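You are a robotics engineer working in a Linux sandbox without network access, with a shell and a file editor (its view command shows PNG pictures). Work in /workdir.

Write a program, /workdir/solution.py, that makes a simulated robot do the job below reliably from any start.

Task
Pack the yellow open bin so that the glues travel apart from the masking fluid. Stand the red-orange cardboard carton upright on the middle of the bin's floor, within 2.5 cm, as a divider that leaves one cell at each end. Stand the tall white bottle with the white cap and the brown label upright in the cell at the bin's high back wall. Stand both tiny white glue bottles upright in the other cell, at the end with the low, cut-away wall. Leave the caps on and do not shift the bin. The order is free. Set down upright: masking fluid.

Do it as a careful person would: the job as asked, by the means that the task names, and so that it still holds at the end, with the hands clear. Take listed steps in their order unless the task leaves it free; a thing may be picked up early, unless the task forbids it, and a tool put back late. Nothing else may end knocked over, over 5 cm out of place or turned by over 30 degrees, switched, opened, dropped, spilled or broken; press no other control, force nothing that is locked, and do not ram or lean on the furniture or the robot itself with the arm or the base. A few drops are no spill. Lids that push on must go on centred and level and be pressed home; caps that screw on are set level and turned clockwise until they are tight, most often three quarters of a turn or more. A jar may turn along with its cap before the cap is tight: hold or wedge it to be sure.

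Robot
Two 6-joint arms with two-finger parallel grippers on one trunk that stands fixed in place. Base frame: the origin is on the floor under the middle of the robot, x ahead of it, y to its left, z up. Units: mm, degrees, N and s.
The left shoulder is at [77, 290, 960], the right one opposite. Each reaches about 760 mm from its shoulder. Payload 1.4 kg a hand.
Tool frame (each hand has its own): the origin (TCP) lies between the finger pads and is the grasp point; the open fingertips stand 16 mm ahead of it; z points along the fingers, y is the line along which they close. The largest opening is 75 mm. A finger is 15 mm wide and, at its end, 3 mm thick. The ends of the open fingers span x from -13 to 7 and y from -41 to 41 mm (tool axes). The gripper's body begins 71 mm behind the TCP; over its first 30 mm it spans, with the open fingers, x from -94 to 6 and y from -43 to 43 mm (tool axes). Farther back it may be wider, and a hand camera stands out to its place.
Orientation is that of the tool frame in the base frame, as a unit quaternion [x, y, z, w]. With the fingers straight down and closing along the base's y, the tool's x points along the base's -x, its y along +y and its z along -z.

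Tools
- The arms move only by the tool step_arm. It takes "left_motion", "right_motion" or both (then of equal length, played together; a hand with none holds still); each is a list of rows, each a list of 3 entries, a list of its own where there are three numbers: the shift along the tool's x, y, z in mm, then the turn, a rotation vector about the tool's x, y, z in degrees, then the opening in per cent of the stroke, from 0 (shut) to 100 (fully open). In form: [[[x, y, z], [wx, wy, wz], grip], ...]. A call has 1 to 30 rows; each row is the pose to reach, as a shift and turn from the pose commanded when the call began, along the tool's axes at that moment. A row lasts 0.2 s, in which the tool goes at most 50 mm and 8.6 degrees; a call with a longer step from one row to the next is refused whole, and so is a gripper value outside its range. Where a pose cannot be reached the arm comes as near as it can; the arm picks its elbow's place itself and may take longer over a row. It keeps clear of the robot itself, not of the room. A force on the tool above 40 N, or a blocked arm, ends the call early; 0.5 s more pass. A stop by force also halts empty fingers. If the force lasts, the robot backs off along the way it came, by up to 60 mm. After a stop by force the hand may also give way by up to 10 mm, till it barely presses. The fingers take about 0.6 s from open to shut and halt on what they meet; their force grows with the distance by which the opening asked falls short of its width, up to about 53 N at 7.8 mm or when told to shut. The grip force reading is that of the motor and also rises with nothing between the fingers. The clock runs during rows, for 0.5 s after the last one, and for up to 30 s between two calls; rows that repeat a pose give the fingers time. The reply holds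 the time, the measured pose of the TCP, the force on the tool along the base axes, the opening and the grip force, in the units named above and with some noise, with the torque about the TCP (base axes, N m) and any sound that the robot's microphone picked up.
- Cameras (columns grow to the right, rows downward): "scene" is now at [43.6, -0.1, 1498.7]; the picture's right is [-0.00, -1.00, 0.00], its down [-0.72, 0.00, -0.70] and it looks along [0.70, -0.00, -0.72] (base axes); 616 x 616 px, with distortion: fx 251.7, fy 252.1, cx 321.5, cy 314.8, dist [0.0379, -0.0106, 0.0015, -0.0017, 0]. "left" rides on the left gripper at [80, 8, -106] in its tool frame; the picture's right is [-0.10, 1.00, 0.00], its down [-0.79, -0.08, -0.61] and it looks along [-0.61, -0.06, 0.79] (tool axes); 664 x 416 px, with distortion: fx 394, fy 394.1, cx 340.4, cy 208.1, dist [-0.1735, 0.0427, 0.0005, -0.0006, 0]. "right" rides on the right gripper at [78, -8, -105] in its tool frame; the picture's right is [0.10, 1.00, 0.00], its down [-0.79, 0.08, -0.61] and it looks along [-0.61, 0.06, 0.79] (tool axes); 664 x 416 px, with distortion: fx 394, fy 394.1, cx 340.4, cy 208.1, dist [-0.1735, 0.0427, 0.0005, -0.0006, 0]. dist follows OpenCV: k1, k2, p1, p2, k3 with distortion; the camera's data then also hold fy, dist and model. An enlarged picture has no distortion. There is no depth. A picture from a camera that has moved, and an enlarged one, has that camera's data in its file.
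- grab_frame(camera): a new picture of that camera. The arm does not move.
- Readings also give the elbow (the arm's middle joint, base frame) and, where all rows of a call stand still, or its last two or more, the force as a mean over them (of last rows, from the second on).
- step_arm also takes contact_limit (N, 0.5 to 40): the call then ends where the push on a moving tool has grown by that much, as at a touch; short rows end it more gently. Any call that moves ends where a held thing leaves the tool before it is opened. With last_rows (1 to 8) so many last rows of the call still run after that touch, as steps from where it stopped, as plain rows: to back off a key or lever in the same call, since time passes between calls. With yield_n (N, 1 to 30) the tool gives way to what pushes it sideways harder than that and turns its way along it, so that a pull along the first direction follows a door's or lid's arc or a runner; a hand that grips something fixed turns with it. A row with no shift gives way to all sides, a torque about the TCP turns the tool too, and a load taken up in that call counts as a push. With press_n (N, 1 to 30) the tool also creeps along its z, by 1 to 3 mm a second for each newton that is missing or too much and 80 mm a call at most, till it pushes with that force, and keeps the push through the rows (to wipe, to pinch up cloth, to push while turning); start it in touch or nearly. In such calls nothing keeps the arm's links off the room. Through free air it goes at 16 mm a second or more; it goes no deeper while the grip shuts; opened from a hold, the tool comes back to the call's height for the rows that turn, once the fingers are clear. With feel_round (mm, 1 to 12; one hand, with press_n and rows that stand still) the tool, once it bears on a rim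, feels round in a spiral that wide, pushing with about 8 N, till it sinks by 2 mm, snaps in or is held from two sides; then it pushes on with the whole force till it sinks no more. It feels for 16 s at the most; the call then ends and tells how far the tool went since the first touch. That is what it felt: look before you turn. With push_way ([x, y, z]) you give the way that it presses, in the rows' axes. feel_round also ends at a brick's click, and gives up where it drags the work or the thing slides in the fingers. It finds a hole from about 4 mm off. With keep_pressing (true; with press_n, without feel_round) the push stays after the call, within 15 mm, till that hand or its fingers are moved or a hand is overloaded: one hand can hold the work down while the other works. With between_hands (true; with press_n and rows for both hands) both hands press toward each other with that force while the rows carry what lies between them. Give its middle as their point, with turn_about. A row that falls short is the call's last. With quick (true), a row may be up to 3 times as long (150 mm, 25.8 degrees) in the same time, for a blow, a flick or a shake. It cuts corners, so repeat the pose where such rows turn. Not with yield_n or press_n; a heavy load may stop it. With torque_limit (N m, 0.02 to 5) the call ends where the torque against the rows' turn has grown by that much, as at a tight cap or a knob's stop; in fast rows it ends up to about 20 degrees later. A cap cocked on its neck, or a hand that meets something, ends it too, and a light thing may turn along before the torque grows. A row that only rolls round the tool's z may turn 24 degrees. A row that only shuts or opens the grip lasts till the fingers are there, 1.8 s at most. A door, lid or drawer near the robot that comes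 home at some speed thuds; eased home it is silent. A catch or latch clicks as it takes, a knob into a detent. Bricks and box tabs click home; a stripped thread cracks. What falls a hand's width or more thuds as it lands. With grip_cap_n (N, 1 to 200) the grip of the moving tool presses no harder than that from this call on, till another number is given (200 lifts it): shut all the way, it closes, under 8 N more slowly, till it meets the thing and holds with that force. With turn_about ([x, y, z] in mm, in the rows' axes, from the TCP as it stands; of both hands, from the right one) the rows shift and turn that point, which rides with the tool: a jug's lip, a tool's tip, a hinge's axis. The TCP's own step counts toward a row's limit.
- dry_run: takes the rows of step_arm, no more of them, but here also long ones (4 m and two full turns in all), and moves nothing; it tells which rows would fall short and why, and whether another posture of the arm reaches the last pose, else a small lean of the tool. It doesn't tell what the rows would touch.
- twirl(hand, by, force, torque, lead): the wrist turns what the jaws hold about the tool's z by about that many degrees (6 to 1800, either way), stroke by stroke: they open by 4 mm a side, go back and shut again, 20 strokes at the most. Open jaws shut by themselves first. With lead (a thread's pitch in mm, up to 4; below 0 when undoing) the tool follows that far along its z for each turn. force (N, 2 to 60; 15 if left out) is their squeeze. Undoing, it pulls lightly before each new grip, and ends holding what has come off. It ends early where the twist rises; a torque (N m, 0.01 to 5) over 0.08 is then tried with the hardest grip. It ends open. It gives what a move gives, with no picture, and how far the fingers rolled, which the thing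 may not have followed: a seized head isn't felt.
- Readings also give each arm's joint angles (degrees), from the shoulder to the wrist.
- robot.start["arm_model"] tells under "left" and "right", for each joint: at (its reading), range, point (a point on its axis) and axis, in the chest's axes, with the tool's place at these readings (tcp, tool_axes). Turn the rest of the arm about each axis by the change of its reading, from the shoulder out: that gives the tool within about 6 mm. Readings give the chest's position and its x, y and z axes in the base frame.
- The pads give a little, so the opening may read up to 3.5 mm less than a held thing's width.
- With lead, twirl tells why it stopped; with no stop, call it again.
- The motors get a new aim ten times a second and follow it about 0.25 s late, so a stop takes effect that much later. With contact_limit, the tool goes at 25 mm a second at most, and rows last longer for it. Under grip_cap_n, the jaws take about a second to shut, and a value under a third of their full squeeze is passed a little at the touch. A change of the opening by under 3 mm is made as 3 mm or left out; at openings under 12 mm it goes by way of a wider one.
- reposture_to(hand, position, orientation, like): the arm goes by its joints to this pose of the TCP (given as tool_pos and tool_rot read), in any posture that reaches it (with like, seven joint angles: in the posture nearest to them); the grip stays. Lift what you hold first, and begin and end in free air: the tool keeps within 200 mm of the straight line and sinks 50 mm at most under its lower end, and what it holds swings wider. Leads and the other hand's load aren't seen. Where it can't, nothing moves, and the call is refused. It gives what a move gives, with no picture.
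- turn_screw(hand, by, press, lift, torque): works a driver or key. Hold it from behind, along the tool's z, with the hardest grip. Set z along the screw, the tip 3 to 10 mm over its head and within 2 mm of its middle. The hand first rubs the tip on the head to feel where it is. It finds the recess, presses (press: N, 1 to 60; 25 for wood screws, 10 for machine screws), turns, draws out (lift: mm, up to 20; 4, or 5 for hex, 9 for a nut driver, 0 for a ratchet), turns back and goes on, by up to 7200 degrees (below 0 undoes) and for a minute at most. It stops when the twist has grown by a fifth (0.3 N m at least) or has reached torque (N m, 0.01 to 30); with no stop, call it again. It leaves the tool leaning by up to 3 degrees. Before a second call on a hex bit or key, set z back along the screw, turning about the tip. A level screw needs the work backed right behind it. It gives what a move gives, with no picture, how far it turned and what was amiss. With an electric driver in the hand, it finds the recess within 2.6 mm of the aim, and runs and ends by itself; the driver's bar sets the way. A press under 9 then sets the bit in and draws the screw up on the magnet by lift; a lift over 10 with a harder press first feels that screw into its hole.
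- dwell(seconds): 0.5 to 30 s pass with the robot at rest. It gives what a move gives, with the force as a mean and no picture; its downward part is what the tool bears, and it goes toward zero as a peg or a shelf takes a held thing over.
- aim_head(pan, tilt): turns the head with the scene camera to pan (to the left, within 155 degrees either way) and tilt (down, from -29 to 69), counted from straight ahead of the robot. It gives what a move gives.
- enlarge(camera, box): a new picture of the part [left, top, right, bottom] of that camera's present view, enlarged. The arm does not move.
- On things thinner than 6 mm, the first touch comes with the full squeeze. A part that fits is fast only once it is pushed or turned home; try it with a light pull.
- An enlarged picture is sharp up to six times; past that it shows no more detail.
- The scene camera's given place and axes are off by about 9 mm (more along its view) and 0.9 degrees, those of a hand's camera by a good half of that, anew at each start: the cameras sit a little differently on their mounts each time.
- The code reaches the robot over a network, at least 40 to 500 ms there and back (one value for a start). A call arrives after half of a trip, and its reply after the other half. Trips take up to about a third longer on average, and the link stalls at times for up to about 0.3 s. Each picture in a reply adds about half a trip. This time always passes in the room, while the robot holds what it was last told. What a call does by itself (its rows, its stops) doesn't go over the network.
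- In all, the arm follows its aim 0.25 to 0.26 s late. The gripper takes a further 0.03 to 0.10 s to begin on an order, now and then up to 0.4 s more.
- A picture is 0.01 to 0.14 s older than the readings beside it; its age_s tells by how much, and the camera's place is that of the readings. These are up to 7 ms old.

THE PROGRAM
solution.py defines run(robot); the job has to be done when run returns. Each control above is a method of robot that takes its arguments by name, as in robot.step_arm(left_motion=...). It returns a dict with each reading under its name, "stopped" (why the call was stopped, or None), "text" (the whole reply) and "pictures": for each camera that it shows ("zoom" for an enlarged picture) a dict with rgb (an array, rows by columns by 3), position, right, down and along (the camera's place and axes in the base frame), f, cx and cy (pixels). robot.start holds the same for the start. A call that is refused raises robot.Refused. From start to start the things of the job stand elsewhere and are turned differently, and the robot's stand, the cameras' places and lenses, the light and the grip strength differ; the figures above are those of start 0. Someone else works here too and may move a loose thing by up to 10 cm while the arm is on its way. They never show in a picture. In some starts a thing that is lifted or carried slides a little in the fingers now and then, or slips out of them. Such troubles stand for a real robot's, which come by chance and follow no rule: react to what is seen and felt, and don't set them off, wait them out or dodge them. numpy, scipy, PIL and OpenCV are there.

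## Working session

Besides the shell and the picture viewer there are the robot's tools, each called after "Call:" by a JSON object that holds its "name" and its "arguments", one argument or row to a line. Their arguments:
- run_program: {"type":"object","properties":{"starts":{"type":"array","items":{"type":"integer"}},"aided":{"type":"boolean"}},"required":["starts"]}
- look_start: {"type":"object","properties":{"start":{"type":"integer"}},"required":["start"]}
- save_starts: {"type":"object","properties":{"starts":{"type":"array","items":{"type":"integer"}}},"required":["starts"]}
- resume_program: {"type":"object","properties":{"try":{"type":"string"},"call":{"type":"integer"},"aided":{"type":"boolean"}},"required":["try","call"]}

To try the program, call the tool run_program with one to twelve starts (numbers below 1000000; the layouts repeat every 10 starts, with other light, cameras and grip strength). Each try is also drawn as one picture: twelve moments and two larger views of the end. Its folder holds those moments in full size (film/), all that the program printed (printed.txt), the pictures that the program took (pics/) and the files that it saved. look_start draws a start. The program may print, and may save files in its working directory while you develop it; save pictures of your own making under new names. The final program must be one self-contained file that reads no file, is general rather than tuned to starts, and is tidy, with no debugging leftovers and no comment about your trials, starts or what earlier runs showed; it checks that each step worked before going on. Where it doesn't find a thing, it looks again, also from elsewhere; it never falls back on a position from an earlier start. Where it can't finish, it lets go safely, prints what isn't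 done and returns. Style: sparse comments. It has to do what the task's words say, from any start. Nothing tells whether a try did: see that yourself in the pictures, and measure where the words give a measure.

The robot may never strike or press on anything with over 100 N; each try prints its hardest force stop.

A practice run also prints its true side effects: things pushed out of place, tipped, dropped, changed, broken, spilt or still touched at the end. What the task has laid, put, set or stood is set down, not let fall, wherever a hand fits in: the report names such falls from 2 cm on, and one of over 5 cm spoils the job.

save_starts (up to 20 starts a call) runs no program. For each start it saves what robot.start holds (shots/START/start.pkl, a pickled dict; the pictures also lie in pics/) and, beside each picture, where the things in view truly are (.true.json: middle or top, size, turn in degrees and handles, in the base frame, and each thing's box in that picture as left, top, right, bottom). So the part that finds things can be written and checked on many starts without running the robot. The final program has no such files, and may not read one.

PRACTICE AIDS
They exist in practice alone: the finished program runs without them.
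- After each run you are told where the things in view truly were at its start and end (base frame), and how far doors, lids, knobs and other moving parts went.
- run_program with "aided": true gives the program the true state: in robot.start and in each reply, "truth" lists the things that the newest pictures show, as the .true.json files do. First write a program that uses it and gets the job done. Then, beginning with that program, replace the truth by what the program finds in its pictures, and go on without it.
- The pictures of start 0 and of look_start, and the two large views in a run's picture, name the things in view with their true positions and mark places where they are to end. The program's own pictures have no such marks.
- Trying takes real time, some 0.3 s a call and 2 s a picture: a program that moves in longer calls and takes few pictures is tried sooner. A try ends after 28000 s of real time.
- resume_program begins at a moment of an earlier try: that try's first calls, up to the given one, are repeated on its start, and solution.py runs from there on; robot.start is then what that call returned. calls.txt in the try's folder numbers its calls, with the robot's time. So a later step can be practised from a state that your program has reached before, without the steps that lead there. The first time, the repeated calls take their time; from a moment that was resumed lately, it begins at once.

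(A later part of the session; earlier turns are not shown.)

```bash
cd /workdir && ls runs | tail -30; ls runs/015_start3; cat runs/015_start3/printed.txt; cut -c1-220 runs/015_start3/log.txt | grep -n -v "^ *slide\|option\|^look" | head -230
```

```text
010_start8
010_start9
011_start11
011_start3
011_start4
011_start7
011_start8
011_start9
012_start12
012_start13
012_start14
012_start15
012_start16
012_start17
012_start18
012_start19
013_start15
013_start18
014_start20
014_start21
014_start22
014_start23
014_start24
014_start25
014_start26
014_start27
015_start16
015_start3
015_start4
015_start5
calls.txt
dbg_001.jpg
dbg_002.jpg
dbg_003.jpg
dbg_004.jpg
dbg_005.jpg
dbg_006.jpg
dbg_007.jpg
dbg_008.jpg
dbg_009.jpg
dbg_010.jpg
dbg_011.jpg
dbg_012.jpg
dbg_013.jpg
dbg_014.jpg
dbg_015.jpg
dbg_016.jpg
dbg_017.jpg
dbg_018.jpg
dbg_019.jpg
dbg_020.jpg
dbg_021.jpg
dbg_022.jpg
dbg_023.jpg
dbg_024.jpg
dbg_025.jpg
dbg_026.jpg
dbg_027.jpg
dbg_028.jpg
dbg_029.jpg
dbg_030.jpg
dbg_031.jpg
dbg_032.jpg
dbg_033.jpg
dbg_034.jpg
dbg_035.jpg
dbg_036.jpg
dbg_037.jpg
dbg_038.jpg
dbg_039.jpg
dbg_040.jpg
dbg_041.jpg
dbg_042.jpg
dbg_043.jpg
dbg_044.jpg
dbg_045.jpg
dbg_046.jpg
dbg_047.jpg
dbg_048.jpg
dbg_049.jpg
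dbg_050.jpg
dbg_051.jpg
dbg_052.jpg
dbg_053.jpg
dbg_054.jpg
dbg_055.jpg
dbg_056.jpg
dbg_057.jpg
dbg_058.jpg
dbg_059.jpg
dbg_060.jpg
dbg_061.jpg
dbg_062.jpg
dbg_063.jpg
dbg_064.jpg
dbg_065.jpg
dbg_066.jpg
dbg_067.jpg
dbg_068.jpg
dbg_069.jpg
dbg_070.jpg
dbg_071.jpg
dbg_072.jpg
dbg_073.jpg
dbg_074.jpg
dbg_075.jpg
dbg_076.jpg
dbg_077.jpg
dbg_078.jpg
dbg_079.jpg
dbg_080.jpg
dbg_081.jpg
dbg_082.jpg
dbg_083.jpg
dbg_084.jpg
dbg_085.jpg
film
film.png
log.txt
pics
printed.txt
rec.pkl
solution.py
the second glue is not where it was
there is no clear way for the second glue
the carton is not where it was
injected
the masking fluid is not in the fingers
the masking fluid is not in the fingers
the bin is packed
1:left 5 to [ 262.7  174.8 1041.8] miss [-0.9  0.3  1.8 -0.5 -0.2 -0.1] F [2.6 0.5 2.6] w 75.1 None 1.7
2:left 9 to [ 280.8  421.5 1098.2] miss [ 0.8  1.5 -1.8  0.2  0.3  0.5] F [-1.  -3.4 -3.7] w 75.1 None 4.4
3:right 5 to [ 267.  -424.1 1040.9] miss [0.4, -0.4, 0.9, -0.21, -0.15, -0.15] F [-0.5  1.2 -3. ] w 75.1 None 6.3
4:right 3 to [ 280.4 -421.  1101.7] miss [ 0.4 -1.   1.7 -0.1 -0.6 -0. ] F [-0.5  0.6 -3.4] w 75.1 None 7.8
5:bin 0.83
6:bin [437.8  70.6 740. ] 89.32 0.87
7:search carton [(0.87, [497.0, -189.0, 740.0])]
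8:closer [(0.87, [497.0, -189.0, 740.0])]
9:search masking fluid [(0.76, [571.0, -64.0, 740.0]), (0.76, [571.0, -64.0, 740.0]), (0.34, [704.0, -129.0, 740.0]), (0.34, [718.0, -131.0, 740.0])]
10:closer [(0.76, [571.0, -64.0, 740.0]), (0.75, [571.0, -64.0, 740.0]), (0.34, [704.0, -129.0, 740.0])]
11:search first glue [(0.77, [416.0, 218.0, 740.0]), (0.76, [443.0, 278.0, 740.0]), (0.74, [416.0, 218.0, 740.0]), (0.56, [426.0, 267.0, 740.0])]
12:closer [(0.75, [416.0, 218.0, 740.0]), (0.76, [443.0, 278.0, 740.0]), (0.75, [416.0, 218.0, 740.0])]
13:search second glue [(0.77, [416.0, 218.0, 740.0]), (0.74, [416.0, 218.0, 740.0]), (0.56, [426.0, 267.0, 740.0]), (0.46, [403.0, 212.0, 740.0])]
14:closer [(0.75, [416.0, 218.0, 740.0]), (0.75, [416.0, 218.0, 740.0]), (0.53, [426.0, 267.0, 740.0])]
15:PIC 1
16:PIC 2
17:PIC 3
18:INJECT move
21:left 9 to [ 264.5  154.9 1029.7] miss [-3.3 -2.1 -0.3  0.1  0.2 -0.2] F [-2.8  1.3 -2.3] w 43.9 None 33.2
22:mount [ 0.2 -1.  -6.9] [0.6]
26:PIC 4
27:left 7 to [ 352.2  239.8 1032.6] miss [-3.4  0.5  3.7 -0.4 -0.5  0.1] F [ 0.9 -1.8  1.5] w 43.9 None 38.6
28:left 6 to [379.8 239.9 914.7] miss [-0.3  0.6  3.4 -0.2 -0.1  0.4] F [-4.5 -1.1  0.3] w 43.9 None 40.6
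29:mount [ 0.  -1.2 -7. ] [0.58, 0.59]
33:sight [-1.8 -0.1  0. ] 0.22 [1.0]
34:PIC 5
35:TROUBLE the second glue is not where it was
36:left 6 to [ 356.8  239.6 1029.3] miss [ 1.2  0.2  0.2 -0.1 -0.3  0.3] F [ 1.9  0.2 -2. ] w 43.9 None 45.2
37:left 7 to [ 282.5  420.2 1098.1] miss [ 2.3  0.  -0.8 -0.   0.1 -0.2] F [-2.3 -2.4 -4.8] w 43.9 None 47.4
38:bin [437.8  70.6 740. ] 89.31 0.87
39:recheck first glue [442.7 278.3 740. ] [0.03, 0.03, 0.0] 0.77 [1.0]
40:recheck second glue [391.8 239.3 740. ] [ 1.  -4.1  0. ] 0.21 [1.0]
41:recheck carton [ 497.3 -189.1  740. ] [-0.01, 0.0, 0.0] 0.87 [1.0]
42:recheck masking fluid [570.8 -64.1 740. ] [0.06, 0.04, 0.0] 0.76 [0.89]
43:search second glue [(0.77, [416.0, 218.0, 740.0]), (0.74, [416.0, 218.0, 740.0]), (0.56, [427.0, 267.0, 740.0]), (0.42, [676.0, -56.0, 740.0])]
44:closer [(0.74, [416.0, 218.0, 740.0]), (0.75, [416.0, 218.0, 740.0]), (0.53, [426.0, 267.0, 740.0])]
45:PIC 6
46:PIC 7
47:PIC 8
54:left 10 to [ 390.9  207.8 1028.8] miss [-0.09, 0.58, -0.27, -0.02, 0.29, -0.08] F [-4.5  4.  -4.1] w 43.9 None 62.4
55:left 11 to [415.8 206.8 913.1] miss [-0.  -0.4  1.6  0.1  0.2  0.2] F [0.0, 0.9, 1.0] w 43.9 None 65.5
56:mount [ 0.2 -1.  -7.3] [0.61, 0.59, 0.58]
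58:sight [0.11, 0.04, 0.0] 0.76 [0.95]
59:PIC 9
60:left 4 to [416.3 214.8 828.5] miss [ 0.3  0.2 -1.5  0.1  0.3  0.3] F [-1.  -0.5  2.5] w 43.9 None 68.8
61:mount [ 0.3 -1.  -7.3] [0.61, 0.58, 0.59, 0.68]
63:sight [0.33, 0.28, 0.0] 0.72 [0.83]
64:PIC 10
65:left 1 to [416.4 216.1 827.5] miss [ 0.   1.2 -2.6  0.2  0.3  0. ] F [ 1.2 -1.8 -0.8] w 43.9 None 71.7
66:left 1 to [416.1 215.4 828.3] miss [-0.3  0.5 -1.8 -0.   0.3  0. ] F [ 3.3 -0.3 -1.1] w 43.9 None 72.7
67:left 1 to [417.2 214.6 832.3] miss [ 0.9 -0.3  2.1  0.  -0.4 -0.1] F [ 2.2 -0.1 -0.7] w 43.9 None 73.8
68:left 5 to [416.3 219.8 784.1] miss [-0.1  0.7  1.7 -0.5 -0.2  0.2] F [-0.7 -0.6  1.9] w 43.9 None 75.6
69:mount [ 0.2 -1.  -7.2] [0.61, 0.58, 0.59, 0.68, 0.62]
71:sight [0.05, 0.24, 0.0] 0.64 [0.66]
72:PIC 11
73:left 2 to [415.1 219.3 784.5] miss [0.91, 0.43, -0.05, -0.1, -0.05, 0.05] F [-4.1 -0.7  0.9] w 23.9 None 78.3
74:left 4 to [418.1 219.4 818.6] miss [ 2.  -0.2 -0.2 -0.1  0.1  0.3] F [-2.3 -2.1 -2.3] w 18.5 None 80.1
76:  before TRUE mid [148.0, 22.0, 56.0] tilt 1 err [-0.8, 0.8, 1.0] ax [0.3, 2.5]
80:PIC 12
81:held [418.3 220.  772.3] 0.56 grip at [-0.6  0.4 45.3] TRUE mid [148.0, 22.0, 56.0] tilt 1 err [-1.4, 0.7, 1.7] ax [-0.5, 2.8]
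82:goal [85. 12.  4.] -90.69
83:TROUBLE there is no clear way for the second glue
84:left 1 to [418.8 220.  826.5] miss [ 2.8  1.2  1.8 -0.1 -0.4  0.2] F [1.0, -0.6, -1.0] w 18.5 None 82.7
85:left 15 to [417.1 220.9 783.7] miss [-1.8  0.5  2.1  0.   0.2 -0.1] F [-1.1 -0.6  3.2] w 18.5 None 86.7
86:touch [-1.9  0.9 -1.6] 0.26 TRUE mid [149.0, 24.0, 22.0] tilt 2 err [-1.6, 1.9, 1.6] ax [-0.1, 2.3]
87:left 2 to [416.3 220.6 784.2] miss [-0.7, -0.3, 0.6, -0.0, 0.32, 0.01] F [-0.7, 0.1, 0.1] w 18.5 None 87.9
88:down [416.7 221.1 738.9] 0.18 TRUE mid [149.0, 25.0, 23.0] tilt 2 err [-1.3, 2.1, 2.1] ax [-0.1, 0.1]
89:left 2 to [418.3 220.1 785.6] miss [ 2.  -0.5  1.4  0.  -0.3 -0. ] F [-2.3  0.4  0.2] w 33.5 None 89.2
90:exit 0.0 [ 0.  0. 70.  0.  0.  0.]
91:left 4 to [419.7 215.2 834.2] miss [ 2.1 -1.1  1.3 -0.2 -0.5 -0.2] F [ 1.5 -0.4 -1.7] w 33.5 None 90.9
92:left 3 to [418.4 217.3 903.4] miss [ 0.8  1.   0.6 -0.1 -0.1  0.2] F [-2.5  0.1 -2.2] w 33.5 None 92.3
93:left 11 to [ 393.   216.6 1031.7] miss [ 0.1  0.3  2.3 -0.4 -0.2  0.2] F [ 4.  -1.3  1.4] w 33.5 None 95.4
94:left 10 to [ 281.6  421.3 1098. ] miss [ 1.6  1.  -1.1 -0.   0.3  0.2] F [-1.1 -2.9 -5.4] w 33.5 None 98.2
95:bin [437.8  70.6 740. ] 89.33 0.87
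96:recheck first glue [442.7 278.3 740. ] [-0.01, 0.0, 0.0] 0.76 [1.0]
97:recheck second glue [415.6 220.1 740. ] [-1.1 -0.9  0. ] 0.79 [0.78]
98:recheck carton [ 497.3 -189.1  740. ] [0.0, 0.0, 0.0] 0.87 [1.0]
99:recheck masking fluid [570.7 -64.1 740. ] [-0.11, -0.04, 0.0] 0.75 [0.89]
106:left 10 to [ 391.5  207.3 1029.8] miss [ 0.7 -1.8  0.4 -0.1  0.  -0.5] F [-3.2  3.7 -2.5] w 44.5 None 108.1
107:left 11 to [415.  209.7 915. ] miss [-0.5  0.5  3.2  0.1 -0.1 -0.2] F [1.  0.1 2.2] w 44.5 None 111.4
109:sight [0.03, 0.03, 0.0] 0.75 [1.0]
110:PIC 13
111:left 5 to [416.9 216.2 828.6] miss [ 1.2 -0.2 -1.4  0.   0.1  0.3] F [-0.9, -0.1, 1.0] w 44.5 None 114.5
113:sight [0.23, 0.33, 0.0] 0.74 [0.87]
114:PIC 14
115:left 5 to [415.7 220.2 779.7] miss [-0.3 -0.7 -2.5  0.   0.3  0.2] F [0.  0.1 1.7] w 44.5 None 117.6
116:left 1 to [415.5 220.5 779.7] miss [-0.5 -0.4 -2.5 -0.   0.3 -0.3] F [ 2.5 -0.9 -1.4] w 44.5 None 118.8
117:left 1 to [416.1 222.6 781.4] miss [ 0.1  1.7 -0.8  0.4  0.1  0.2] F [ 1.9  0.1 -1.9] w 44.5 None 119.9
118:left 1 to [415.8 221.  782.3] miss [-0.17, 0.1, -0.04, 0.09, 0.07, 0.01] F [ 3.  -0.9 -2.4] w 44.5 None 121.0
120:sight [0.09, 0.39, 0.0] 0.73 [0.71]
121:PIC 15
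122:left 2 to [414.4 224.  782.2] miss [ 0.1  1.7 -0.2  0.2  0.2  0.1] F [0.1, 0.3, -0.6] w 24.7 None 123.4
123:left 4 to [418.3 225.2 816.6] miss [ 2.2  0.9  0.1  0.3 -0.2 -0.1] F [ 0.4 -0.4 -2. ] w 18.5 None 125.1
125:  before TRUE mid [150.0, 23.0, 56.0] tilt 1 err [0.2, 1.4, 0.2] ax [0.3, -0.3]
129:PIC 16
130:held [417.9 222.7 772.8] 0.49 grip at [ 0.6  0.3 43.1] TRUE mid [150.0, 23.0, 56.0] tilt 1 err [-2.0, 1.4, 1.2] ax [-0.3, 0.4]
131:goal [85. 12.  4.] -90.67
132:route 0.0 [[418.0, 223.0, 835.0], [428.0, 221.0, 835.0], [427.0, 156.0, 835.0]]
133:left 4 to [420.8 223.9 879. ] miss [ 2.9 -0.1  1.6 -0.1 -0.3  0.1] F [-1.8  0.  -3.7] w 18.5 None 128.3
135:  before TRUE mid [151.0, 21.0, 119.0] tilt 1 err [-1.3, 1.4, 0.7] ax [-0.5, 0.2]
139:PIC 17
140:held [420.2 222.4 836.3] 0.95 grip at [ 0.7  0.4 43.1] TRUE mid [151.0, 21.0, 119.0] tilt 1 err [-1.0, 1.6, 0.7] ax [-1.0, 0.0]
141:left 26 to [430.8 222.7 876.3] miss [ 2.1  1.8 -0.8  0.4  0.4  0.3] F [ 0.7  1.  -2.2] w 18.5 None 135.9
142:left 11 to [428.3 155.7 878.1] miss [0.9, 0.37, 0.89, -0.13, -0.14, 0.04] F [-9.3  5.2 -1.7] w 18.5 None 139.0
144:  before TRUE mid [88.0, 14.0, 115.0] tilt 2 err [3.1, 1.5, -1.3] ax [-1.4, -0.7]
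148:PIC 18
149:held [426.7 156.9 831.9] 1.15 grip at [ 2.2  0.3 45.4] TRUE mid [88.0, 14.0, 115.0] tilt 2 err [1.5, 1.6, 1.1] ax [-0.9, -0.7]
150:left 6 to [425.8 155.8 802.1] miss [-1.6  1.7  0.3  0.1  0.1 -0. ] F [-0.3  1.1  2.1] w 18.5 None 142.7
152:  before TRUE mid [88.0, 14.0, 40.0] tilt 1 err [0.8, 0.6, 2.2] ax [-0.0, -0.3]
156:PIC 19
157:held [425.5 157.2 755.2] 0.21 grip at [ 1.5  0.3 46.1] TRUE mid [88.0, 14.0, 40.0] tilt 1 err [1.5, 0.6, 2.8] ax [-0.0, -0.2]
158:left 6 to [422.6 156.4 787.8] miss [-4.7  1.6  2.8  0.2  0.6  0.1] F [ 1.1 -0.1  2.5] w 18.5 None 146.3
159:touch [-5.   2.4 -2.3] 0.64 TRUE mid [88.0, 17.0, 26.0] tilt 1 err [0.8, 0.2, 2.3] ax [2.7, 0.6]
160:left 2 to [422.3 157.  788.1] miss [-0.3, 0.6, 0.3, 0.08, 0.08, -0.01] F [ 4.5 -1.7  0.5] w 18.5 None 147.5
161:down [421.4 158.7 742. ] 0.74 TRUE mid [88.0, 17.0, 26.0] tilt 1 err [0.1, -0.1, 2.0] ax [2.7, 0.7]
162:left 2 to [421.6 157.7 788. ] miss [-0.7, 0.6, 0.0, 0.08, 0.24, 0.07] F [0.0, 0.6, -0.5] w 33.5 None 148.8
163:exit 0.0 [ 0.  0. 70.  0.  0.  0.]
164:left 4 to [421.  164.3 833.7] miss [-1.9  0.7 -0.1  0.3  0.3  0.2] F [-0.3 -0.6 -4.5] w 33.5 None 150.5
165:left 3 to [422.4 164.5 904.5] miss [-0.56, 0.95, 0.58, -0.16, 0.03, -0.05] F [ 6.2 -2.5 -1.3] w 33.5 None 152.2
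166:left 9 to [ 397.8  164.5 1029.4] miss [-0.5  1.2  1.  -0.1 -0.  -0.2] F [ 3.7 -1.5  1.6] w 33.5 None 154.9
167:left 12 to [ 280.9  421.  1097.3] miss [ 0.6  1.  -1.3 -0.1 -0.   0.1] F [-1.3 -3.8 -4.3] w 33.5 None 158.2
168:bin [437.8  70.6 740. ] 89.31 0.89
169:recheck first glue [442.7 278.3 740. ] [-0.03, -0.03, 0.0] 0.77 [1.0]
170:recheck second glue [420.8 159.  744. ] [-0.66, 0.31, 0.0] 0.79 [0.7]
171:recheck carton [ 497.2 -189.1  740. ] [-0.02, 0.0, 0.0] 0.87 [1.0]
172:recheck masking fluid [570.9 -64.2 740. ] [0.14, -0.01, 0.0] 0.76 [0.89]
174:left 7 to [ 405.4  280.2 1028.1] miss [-1.6 -0.  -0.3 -0.5  0.5  0.3] F [-2.3  1.3  1.1] w 44.5 None 163.2
175:left 6 to [433.2 280.5 912.5] miss [ 1.9  0.3  1.4 -0.1 -0.4 -0.2] F [-7.9  0.5 -0.9] w 44.5 None 165.3
177:sight [0.1, 0.25, 0.0] 0.7 [1.0]
178:PIC 20
179:left 5 to [441.1 279.7 831.4] miss [ 2.6  0.1  2.3 -0.  -0.1 -0. ] F [-0.2  0.5  1.8] w 44.5 None 168.2
181:sight [0.08, 0.07, 0.0] 0.75 [1.0]
182:PIC 21
183:left 5 to [438.8 278.9 779.2] miss [-3.9 -0.4 -1.5 -0.1  1.  -0.1] F [-1.8 -0.7  2.9] w 44.5 None 171.2
184:left 1 to [440.9 279.1 779.5] miss [-1.8 -0.2 -1.4 -0.1  0.4  0.1] F [ 2.4 -0.9  0.3] w 44.5 None 172.2
185:left 1 to [445.8 279.  779.8] miss [ 3.  -0.2 -1.5 -0.  -0.6  0. ] F [ 2.2  0.  -2.3] w 44.5 None 173.3
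186:left 1 to [446.  280.2 781.1] miss [ 3.2  0.9 -0.3 -0.  -0.8  0.2] F [ 3.7 -0.1 -1.3] w 44.5 None 174.3
188:sight [0.12, 0.04, 0.0] 0.76 [1.0]
189:PIC 22
190:left 1 to [442.9 279.9 781.4] miss [0.06, 0.57, 0.31, -0.03, -0.32, -0.05] F [-0.3, -0.1, 0.5] w 44.5 None 176.4
191:left 2 to [442.9 280.3 781.6] miss [0.0, 0.4, 0.2, 0.0, 0.0, 0.0] F [ 1.5 -1.4 -1. ] w 24.5 None 177.6
192:left 4 to [442.6 278.4 814.9] miss [0.14, -0.83, 0.51, -0.03, 0.22, -0.03] F [ 1.9 -0.1 -2.8] w 18.5 None 179.3
194:  before TRUE mid [209.0, -2.0, 55.0] tilt 0 err [-0.8, 0.8, -1.5] ax [0.3, 0.2]
198:PIC 23
199:held [443.4 280.3 772.8] 0.52 grip at [-0.8  0.1 43.2] TRUE mid [209.0, -2.0, 55.0] tilt 0 err [-0.6, 1.2, 0.2] ax [0.3, 0.4]
200:goal [57. -9.  4.] -90.69
201:route 0.0 [[443.0, 280.0, 835.0], [449.0, 220.0, 835.0], [447.0, 127.0, 835.0]]
202:left 4 to [444.7 280.7 877.1] miss [ 2.  -0.1  0.9 -0.1 -0.   0.2] F [ 0.3 -0.3 -2.6] w 18.5 None 182.3
204:  before TRUE mid [209.0, -4.0, 116.0] tilt 0 err [-0.9, 0.6, -0.1] ax [-0.1, 0.6]
208:PIC 24
209:held [444.6 280.4 833.8] 1.09 grip at [-1.2  0.2 43.5] TRUE mid [209.0, -4.0, 116.0] tilt 0 err [-0.8, 0.7, 0.2] ax [0.1, 1.1]
210:left 20 to [449.8 130.1 881.2] miss [ 1.7  0.7  4.5 -0.4 -0.5  0.1] F [-9.   4.4 -0.2] w 18.5 None 188.5
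212:  before TRUE mid [61.0, -12.0, 119.0] tilt 2 err [1.9, -0.2, 2.6] ax [-0.7, 0.0]
216:PIC 25
217:held [450.5 129.5 834.6] 0.76 grip at [-0.9  0.2 43.3] TRUE mid [61.0, -12.0, 119.0] tilt 2 err [1.7, -0.1, 2.4] ax [-0.8, -0.1]
218:left 1 to [448.2 129.8 876.8] miss [0.28, 0.89, 0.7, 0.04, 0.03, 0.44] F [-0.9  0.8  1.9] w 18.5 None 191.0
220:  before TRUE mid [59.0, -10.0, 118.0] tilt 1 err [1.6, -0.1, 2.7] ax [-0.2, 0.1]
224:PIC 26
225:held [448.3 127.9 833.5] 0.39 grip at [-0.7  0.2 43. ] TRUE mid [59.0, -10.0, 118.0] tilt 1 err [1.4, -0.1, 2.5] ax [-0.3, 0.2]
226:left 6 to [445.5 130.4 799.7] miss [-2.4  1.7  0.7 -0.   0.4  0.2] F [-0.5  1.   1.2] w 18.5 None 195.2
228:  before TRUE mid [59.0, -7.0, 39.0] tilt 1 err [0.6, 0.3, -0.5] ax [2.5, -2.6]
232:PIC 27
233:held [445.7 129.2 756.1] 0.14 grip at [-0.5  0.2 44.4] TRUE mid [59.0, -7.0, 39.0] tilt 1 err [0.4, 0.2, 0.9] ax [2.6, -2.4]
234:left 6 to [443.3 131.6 787.3] miss [-4.6  3.   4.3  0.5  0.8  0.2] F [-5.7  3.9  4.5] w 18.5 None 198.5
235:touch [-5.   4.  -1.2] 0.97 TRUE mid [61.0, -5.0, 26.0] tilt 1 err [0.3, -0.8, 1.2] ax [0.5, 0.8]
236:left 2 to [443.  132.1 787.2] miss [-0.3, 0.5, -0.1, -0.16, -0.16, 0.01] F [-1.2  0.2  1.1] w 18.5 None 199.8
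237:down [442.3 131.8 742.8] 0.75 TRUE mid [61.0, -5.0, 26.0] tilt 1 err [-0.1, -1.0, 1.2] ax [0.3, 0.7]
238:left 2 to [441.  133.2 786.1] miss [-2.   1.  -0.9  0.2  0.5 -0. ] F [-2.8  2.   0.3] w 33.5 None 201.0
239:exit 0.0 [ 0.  0. 70.  0.  0.  0.]
240:left 4 to [441.2 139.8 831.1] miss [-0.9  1.6 -0.6  0.1  0.4  0.2] F [-2.7  0.9 -1.5] w 33.5 None 202.7
241:left 3 to [441.  138.1 900.9] miss [-0.99, 0.01, -0.84, 0.12, 0.38, -0.03] F [-0.6  0.7 -4.1] w 33.5 None 204.1
242:left 9 to [ 416.   138.6 1032. ] miss [-1.6  0.8  3.9  0.2 -0.2 -0.1] F [ 3.9 -1.2  1.2] w 33.5 None 206.8
243:left 12 to [ 281.4  419.5 1098.3] miss [0.95, -0.32, 0.02, -0.38, -0.34, 0.43] F [-0.7 -2.7 -3.2] w 33.5 None 210.1
244:bin [437.8  70.6 740. ] 89.3 0.89
245:recheck first glue [442.5 130.5 744. ] [ 0.3 -1.3  0. ] 0.72 [1.0]
246:recheck second glue [420.8 159.  744. ] [0.05, -0.07, 0.0] 0.8 [0.7]
247:recheck carton [ 497.3 -189.1  740. ] [0.01, -0.0, 0.0] 0.87 [1.0]
248:recheck masking fluid [570.8 -64.1 740. ] [-0.01, 0.03, 0.0] 0.76 [0.89]
249:INJECT move
251:right 11 to [ 266.2  -73.9 1028.7] miss [-1.6  0.4 -1.3  0.2  0.1  0.1] F [-3.4 -4.4 -4. ] w 75.1 None 215.8
252:mount [ 1.1  4.1 -4.6] [0.66]
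256:PIC 28
257:right 8 to [ 351.4 -245.1 1032.8] miss [-1.7  1.8  2.9  0.4  0.2  0. ] F [2.2 0.9 1.3] w 75.1 None 220.6
258:right 4 to [ 378.1 -246.5  954.9] miss [ 0.   0.4 -2.6  0.2  0.6 -0. ] F [2.2 2.3 2.4] w 75.1 None 222.2
259:mount [ 1.1  4.1 -4.7] [0.67, 0.68]
263:sight [0.37, -0.81, 0.0] 0.04 [0.64]
264:PIC 29
265:TROUBLE the carton is not where it was
266:right 4 to [ 354.3 -246.9 1030.7] miss [ 1.2  0.1  0.9 -0.2 -0.9  0.1] F [ 0.3 -1.1 -2.8] w 75.1 None 226.1
267:right 7 to [ 282.3 -421.  1097.8] miss [ 2.3 -0.8 -2.1  0.1  0.5  0.1] F [-2.5  3.7 -4.8] w 75.1 None 228.3
268:bin [437.8  70.6 740. ] 89.31 0.88
269:recheck first glue [442.5 130.5 744. ] [-0.0, -0.01, 0.0] 0.72 [1.0]
270:recheck second glue [420.8 159.  744. ] [-0.01, 0.01, 0.0] 0.8 [0.7]
271:recheck carton [ 477.9 -217.8  740. ] [0.6 1.3 0. ] 0.05 [1.0]
272:recheck masking fluid [570.7 -64.1 740. ] [-0.09, -0.0, 0.0] 0.75 [0.89]
273:search carton [(0.87, [497.0, -189.0, 740.0])]
274:closer [(0.87, [497.0, -189.0, 740.0])]
275:PIC 30
276:PIC 31
277:PIC 32
279:right 8 to [ 369.6 -217.8 1028.1] miss [-3.5 -0.8 -1.8 -0.   1.   0. ] F [-0.7 -1.4  1.3] w 75.1 None 237.0
280:right 4 to [ 399.7 -216.4  959.2] miss [ 1.5  0.6  1.8  0.1 -0.2  0.1] F [1.  1.1 2.1] w 75.1 None 238.7
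281:mount [ 1.1  4.1 -4.6] [0.67, 0.68, 0.65]
283:sight [-1.1 -0.3  0. ] 0.87 [0.58]
284:PIC 33
285:right 4 to [ 444.3 -203.7  898.3] miss [ 0.8  0.4 -1.7  0.1  0.1  0.2] F [-3.9 -0.5  1.8] w 75.1 None 242.1
286:mount [ 1.   4.1 -4.6] [0.68, 0.69, 0.66, 0.68]
288:sight [-0.87, -0.07, 0.0] 0.93 [0.67]
289:PIC 34
290:right 1 to [ 446.4 -205.2  901.2] miss [ 3.6 -0.8  1.2  0.3 -0.3 -0.4] F [ 4.   2.  -1.5] w 75.1 None 244.6
291:right 1 to [ 445.1 -203.4  903.6] miss [ 2.2  1.   3.6  0.1 -0.8  0.1] F [0.1, -0.7, -0.8] w 75.1 None 245.7
292:right 1 to [ 443.1 -204.1  900.5] miss [0.25, 0.34, 0.54, -0.04, 0.03, -0.0] F [-3.6 -0.7  0.4] w 75.1 None 246.7
293:right 7 to [ 493.  -189.   832.2] miss [-2.4  0.6 -2.7 -0.1  0.6  0.2] F [-4.5 -2.1  1.5] w 75.1 None 248.9
294:right 1 to [ 497.9 -190.1  835.4] miss [ 2.5 -0.4  0.5 -0.  -0.3 -0.1] F [-4.6 -0.4 -0.6] w 75.1 None 250.0
295:right 1 to [ 496.8 -187.9  835.5] miss [ 1.4  1.7  0.6  0.2 -0.3 -0.2] F [ 5.5  1.1 -1.9] w 75.1 None 251.1
296:mount [ 1.   4.1 -4.6] [0.68, 0.69, 0.66, 0.68, 0.33]
298:sight [-0.04, 0.06, 0.0] 0.88 [0.73]
299:PIC 35
300:right 2 to [ 497.8 -188.8  832.8] miss [0.73, -0.09, -0.23, 0.05, -0.02, 0.05] F [-0.3, -0.3, -0.2] w 59.0 None 254.0
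301:right 3 to [ 498.3 -188.2  833.5] miss [0.5, 0.6, 0.6, 0.02, -0.14, 0.01] F [1.8 0.3 0.8] w 58.5 None 255.5
302:right 4 to [ 498.1 -188.6  864.6] miss [-0.5 -0.4 -3.5 -0.   0.5 -0. ] F [-0.7 -0.5 -3.7] w 58.5 None 257.1
304:  before TRUE mid [-256.0, -63.0, 94.0] tilt 0 err [2.2, -2.8, -0.7] ax 
308:PIC 36
309:PIC 37
310:held [ 496.4 -189.3  771.1] 0.51 grip at [ 0.6  0.7 94.2] TRUE mid [-256.0, -63.0, 94.0] tilt 0 err [2.6, -1.0, 0.9] ax 
311:goal [4. 0. 4.] -0.69
312:route 4.0 [[496.0, -189.0, 915.0], [438.0, 75.0, 915.0]]
313:right 8 to [ 496.6 -187.3 1009.3] miss [-0.83, 0.28, 0.43, 0.03, -0.47, 0.09] F [-1.3 -0.5 -4.7] w 58.5 None 261.9
315:  before TRUE mid [-254.0, -61.0, 235.0] tilt 1 err [3.3, -0.4, -1.4] ax 
319:PIC 38
```

```bash
cd /workdir/dev && cat src/d_arm.py; cat devtail.py; cat build.py
```

```text
# ---------------------------------------------------------------- robot

STROKE = 75.0
SIDES = {"left": 1, "right": -1}


class Trouble(Exception):
    pass


@contextlib.contextmanager
def reported():
    try:
        yield
    except Trouble as trouble:
        print(trouble)
        note("TROUBLE", trouble)  #dbg


class Chain:
    """The kinematics of one arm."""

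    def __init__(self, start, side):
        model = start["arm_model"][side]
        chest = Pose(start["chest position"], np.array(start["chest axes"], float).T)
        low, high = np.array(model["range"], float).T
        self.used = high > low
        self.low, self.high, self.zero = low[self.used], high[self.used], np.array(model["at"], float)[self.used]
        self.points = chest(model["point"])[self.used]
        self.axes = unit(np.array(model["axis"], float)[self.used] @ chest.rot.T)
        self.tool = chest @ Pose(model["tcp"], Rotation.from_matrix(np.array(model["tool_axes"], float).T).as_matrix())

    def forward(self, joints):
        """The tool's pose, its shift and turn for a degree of each joint, and the joints' places."""
        rots = Rotation.from_rotvec(self.axes * np.radians(joints - self.zero)[:, None]).as_matrix()
        link, points, axes = Pose(), [], []
        for point, axis, rot in zip(self.points, self.axes, rots):
            points.append(link(point))
            axes.append(link.rot @ axis)
            link = link @ Pose(point - rot @ point, rot)
        tool, points, axes = link @ self.tool, np.array(points), np.array(axes)
        return tool, np.c_[np.radians(np.cross(axes, tool.pos - points)), axes].T, points

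    def solve(self, pose, joints):
        """The joints that come nearest to the pose, and how many degrees they have to spare (below 0: out of reach)."""
        weights = np.array([1, 1, 1, 3.5, 3.5, 3.5])
        for _ in range(30):
            tool, slopes, _ = self.forward(joints)
            miss, slopes = weights * tool.delta(pose), weights[:, None] * slopes
            if np.linalg.norm(miss) < 0.3:
                return joints, min((joints - self.low).min(), (self.high - joints).min())
            step = np.linalg.solve(slopes.T @ slopes + 0.02 * np.eye(6), slopes.T @ miss)
            joints = np.clip(joints + step * min(1, 25 / np.abs(step).max()), self.low, self.high)
        return joints, -np.linalg.norm(miss)


class Hand:
    """An arm that learns from its camera how far its readings are off.

    errors holds an offset for each joint, then a shift and turn of the whole arm.
    """

    DOUBT = [0.5, 0.6, 0.4, 2.3, 1.7, 2.3, 8, 8, 5, 0.5, 0.5, 0.7]
    FRICTION = np.array([0.18, 0.7, 0.4, 0.2, 0.3, 0.28])
    COMPLIANCE = np.array([0.72, 0.72, 0.72, 5.7, 5.7, 5.7])  # degrees per N m
    DRIFT = [0.05, 0.08, 0.08, 0.25, 0.2, 0.35, 0.9, 0.9, 0.9, 0.1, 0.1, 0.1]

    def __init__(self, robot, side):
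        self.robot, self.side = robot, side
        self.chain = Chain(robot.start, side)
        self.errors, self.cov = np.zeros(12), covariance(self.DOUBT)
        self.opening, self.lag, self.load = STROKE, np.zeros(6), 0.0
        self.held = self.hold = self.halt = None
        self.read(robot.start)
        self.camera = self.reading.inv() @ View(robot.start["pictures"][side]).pose
        self.mount, self.tips = Pose(), []
        self.trail = []

    def read(self, reply):
        self.reading = Pose(reply[self.side + "_tool_pos"], Rotation.from_quat(reply[self.side + "_tool_rot"]).as_matrix())
        self.joints = np.array(reply[self.side + "_joint angles"], float)[self.chain.used]
        self.width = reply[self.side + "_width"]
        self.force = np.array(reply[self.side + "_contact_force"], float)
        self.refresh()

    def refresh(self):
        self.pose = self.reading.changed(self.slopes(self.joints) @ self.errors)
        if self.held:
            self.held.pose = self.pose @ self.hold

    def hold_at(self, pose):
        self.hold = self.pose.inv() @ pose
        self.refresh()

    def slopes(self, joints):
        return np.c_[self.chain.forward(joints)[1], np.eye(6)]

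    def as_read(self, pose, joints):
        """What the arm reads when the tool is truly at the pose, its joints, and their degrees to spare."""
        joints, _ = self.chain.solve(pose, joints)
        reading = pose.changed(-self.slopes(joints) @ self.errors)
        return (reading, *self.chain.solve(reading, joints))

    def spare(self, poses):
        joints, least = self.chain.zero, np.inf
        for pose in poses:
            _, joints, spare = self.as_read(pose, joints)
            least = min(least, spare)
            if least < 0:
                break
        return least

    def body(self, pose=None, width=None, parts=hand_parts):
        kind = hand_kind(parts, round(self.width if width is None else width))
        return Thing(self.side, kind, pose or self.pose)

    def sag(self, joints, load):
        return self.COMPLIANCE * load * np.degrees(self.chain.forward(joints)[1][2]) / 1000

    def command(self, pose, joints, lag, load):
        """The aim that holds the soft arm at a pose against its friction and a load."""
        return self.chain.forward(joints + lag + self.sag(joints, load))[0] @ self.chain.forward(joints)[0].inv() @ pose

    def send(self, poses, lead=1.0, load=None, **options):
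        """One call through poses as the arm reads them, while the load that it bears goes to the given one."""
        start, joints, lag = self.reading, self.joints, self.lag
        aims = [self.halt or self.command(start, joints, lag, self.load)]
        for pose, self.load in zip(poses, np.linspace(self.load, self.load if load is None else load, len(poses) + 1)[1:]):
            before, (joints, _) = joints, self.chain.solve(pose, joints)
            lag = lead * np.clip(lag + 2.5 * (joints - before), -self.FRICTION, self.FRICTION)
            aims += between(aims[-1], self.command(pose, joints, lag, self.load), 48, 8.2)
        rows = [[aims[0].local(aim.pos).tolist(), turn_of(aims[0].rot.T @ aim.rot).tolist(), 100 * self.opening / STROKE]
                for aim in aims[1:]]
        try:
            reply = self.robot.step_arm(**{self.side + "_motion": rows}, **options)
        except self.robot.Refused as refusal:
            raise Trouble(f"a move was refused: {refusal}")
        self.read(reply)
        self.halt = self.reading if reply["stopped"] else None
        miss = self.command(self.reading, self.joints, 0, self.load).delta(aims[-1])
        self.lag = np.linalg.lstsq(self.chain.forward(self.joints)[1], miss, rcond=1e-3)[0] * (not reply["stopped"])
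        if "contact_limit" not in options:
            # In free air, what goes beyond friction is a steady offset, which the next call makes up for.
            self.lag = np.clip(self.lag, -self.FRICTION, self.FRICTION)
        delta = start.delta(self.reading)
        self.cov += covariance(self.DRIFT) * min(1.5, 0.1 + np.linalg.norm(delta * [1, 1, 1, 3, 3, 3]) / 100)
        note(self.side, len(rows), "to", self.pose.pos, "miss", poses[-1].delta(self.reading), "F", self.force, "w", self.width, reply["stopped"], reply["clock"])  #dbg
        return reply["stopped"]

    def move(self, *poses, step=28.0, within=None):
        """Go through the poses; with within, correct until the tool is that near the last."""
        for _ in range(4):
            rows, joints = [self.reading], self.joints
            for pose in poses:
                reading, joints, _ = self.as_read(pose, joints)
                rows += between(rows[-1], reading, step, min(5.5, step / 4.5))
            rows[-1:] = between(rows[-2], rows[-1], step / 2, step / 9)
            for first in range(1, len(rows), 26):
                stopped = self.send(rows[first:first + 26])
                if stopped:
                    raise Trouble(f"the {self.side} arm was stopped: {stopped}")
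            poses = poses[-1:]
            miss = np.linalg.norm(self.pose.delta(poses[0]) * [1, 1, 1, 1.5, 1.5, 1.5])
            if within is None or miss < within:
                break
        if miss > 40 or within and miss > within + 6:
            raise Trouble(f"the {self.side} arm fell short of its aim")

    def press_toward(self, pose):
        """Creep toward a pose, by 60 mm at most, until something resists."""
        self.send(between(self.reading, self.as_read(pose, self.joints)[0], 3, 2)[:20], contact_limit=22)

    def set_opening(self, opening, **options):
        self.opening = opening
        self.send([self.reading] * 2, lead=0, **options)

    def bear(self, load):
        self.send([self.reading] * (2 + int(abs(load - self.load))), lead=0, load=load)

    def snap(self):
        view = View(self.robot.grab_frame(camera=self.side)["pictures"][self.side])
        self.reading = view.pose @ self.camera.inv()
        self.refresh()
        if not self.held and len(self.tips) < 5:
            self.find_mount(view)
        return view

    def find_mount(self, view):
        """Where the camera sits on the hand, from the fingertips in its pictures."""
        view = copy.copy(view)
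        view.pose, view.edge_maps = self.camera, {}
        view.blockers = [Thing("roots", Kind(Solid(*finger_parts(self.width, FINGER[2:]))), Pose())]
        self.tips.append((view, Thing("tips", Kind(Solid(*finger_parts(self.width, FINGER[:3])), dark, 1.5), Pose())))
        fit = align(self.tips, np.zeros(3), [4.5, 4.5, 4.5, 0.3, 0.3, 0.3])
        change = np.linalg.norm(fit.shift.inv().pos - self.mount.pos)
        self.cov[6:9, 6:9] += change ** 2 * np.eye(3)
        self.mount = fit.shift.inv()
        note("mount", self.mount.pos, fit.supports)  #dbg

    def aim(self, view, things):
        view.pose = self.pose @ self.mount @ self.camera
        view.blockers = [self.body(parts=jaw_parts), *things]

    def spread(self, cov=None):
        slopes = self.slopes(self.joints)
        return slopes @ (self.cov if cov is None else cov) @ slopes.T

    def learn(self, shift, prior, posterior):
        """Take in a fit that shifted the tool; its prior may hold more doubt than the arm's own."""
        gain = self.cov @ self.slopes(self.joints).T @ np.linalg.inv(prior)
        self.errors += gain @ twist(shift, self.pose.pos)
        self.cov -= gain @ (prior - posterior) @ gain.T
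        self.cov += 0.2 * covariance(self.DRIFT)
        self.refresh()


class Head:
    """The scene camera; correction brings what it sees to the table's level."""

    def __init__(self, robot):
        self.robot = robot
        self.correction = Pose()
        robot.aim_head(pan=0, tilt=55)
        self.whole = View(robot.grab_frame(camera="scene")["pictures"]["scene"])

    def zoom(self, point, half=70):
        middle = self.whole.project(self.correction.local(point))
        middle = np.clip(np.rint(middle), half, self.whole.size - 1 - half).astype(int)
        area = [*(middle - half).tolist(), *(middle + half).tolist()]
        view = View(self.robot.enlarge(camera="scene", box=area)["pictures"]["zoom"])
        view.pose = self.correction @ view.pose
        return view


import pickle as _pk, time as _tm, traceback as _tb
np.set_printoptions(precision=1, suppress=True, linewidth=250)
_LOG = None
def note(*a):
    print(*[round(float(x), 2) if isinstance(x, (float, np.floating)) else (x.round(2).tolist() if isinstance(x, np.ndarray) and x.size and np.abs(x).max() <= 1 else x) for x in a], file=_LOG, flush=True)
def show(tag, view, things):
    im = np.ascontiguousarray(np.clip(view.rgb[:, :, ::-1], 0, 255).astype(np.uint8))
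    for t in things:
        p, _ = view.outline(t)
        if len(p):
            for u, s in zip(view.project(p), view.shows(p, t.name)):
                if s: cv2.circle(im, (int(round(u[0])), int(round(u[1]))), 1, (255, 100, 0) if t.name in ('left', 'right') else (0, 220, 0), -1)
    show.n += 1
    cv2.putText(im, f'{show.n} {tag}', (5, 25), 0, 0.9, (255, 0, 255), 2)
    cv2.imwrite(f'dbg_{show.n:03d}.jpg', im)
    note('PIC', show.n)
show.n = 0
_TRUTH = {}
def _see(out):
    t = out.get('truth') or []
    t = t.get('things', []) if isinstance(t, dict) else t
    _TRUTH['now'] = [x for x in t if 'centre' in x]
    for x in _TRUTH['now']:
        if x['name'] == 'parts bin' and 'yaw' in x: _TRUTH['bin'] = Pose(x['centre'][:2] + [740], turn(0, 0, x['yaw'] - 90))
def err(job, thing):
    """true foot minus believed, in the bin's axes; true axis minus believed"""
    if 'bin' not in _TRUTH or not thing.pose: return ''
    name, mid, top = {CARTON: ('putty carton', 62, 0), FLUID: ('masking fluid bottle', 102, 190), GLUE: ('glue bottle', 22, 44)}[thing.kind]
    B, b = _TRUTH['bin'], job.bin.pose
    c = [x for x in _TRUTH['now'] if x['name'] == name]
    if not c: return 'no truth'
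    me = b.local(thing.pose([0, 0, mid]))
    x = min(c, key=lambda x: np.linalg.norm(B.local(x['centre']) - me)); p = B.local(x['centre'])
    lids = [B.local(l['centre']) - p for l in _TRUTH['now'] if l['name'] == 'lid' and np.linalg.norm(B.local(l['centre']) - p) < top - mid + 5]
    ax = np.degrees(unit(lids[0]) - b.rot.T @ thing.pose.rot[:, 2])[:2].round(1).tolist() if lids else ''
    return f"TRUE mid {p.round().tolist()} tilt {x.get('tilt')} err {(p - me).round(1).tolist()} ax {ax}"
class _Rec:
    def __init__(self, robot):
        self.r = robot; self.start = robot.start; self.Refused = robot.Refused; self.f = open('rec.pkl', 'wb'); _pk.dump(robot.start, self.f); _see(robot.start)
    def __getattr__(self, name):
        def call(**kw):
            out = getattr(self.r, name)(**kw); _pk.dump((name, kw, out), self.f); self.f.flush(); _see(out); return out
        return call
_run = run
def run(robot):
    global _LOG
    _LOG = open('log.txt', 'w'); t = _tm.process_time()
    try: _run(_Rec(robot))
    except Exception: _tb.print_exc(); _tb.print_exc(file=_LOG)
    note('cpu', _tm.process_time() - t)
def hook(*a): pass
import glob,sys,re
s=''.join(open(f).read() for f in sorted(glob.glob('/workdir/dev/src/*.py')))
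if 'final' in sys.argv: s=''.join(l for l in s.splitlines(True) if '#dbg' not in l)
else: s+=open('/workdir/dev/devtail.py').read()
open('/workdir/solution.py','w').write(s); compile(s,'solution.py','exec'); print(len(s.splitlines()),'lines')
```

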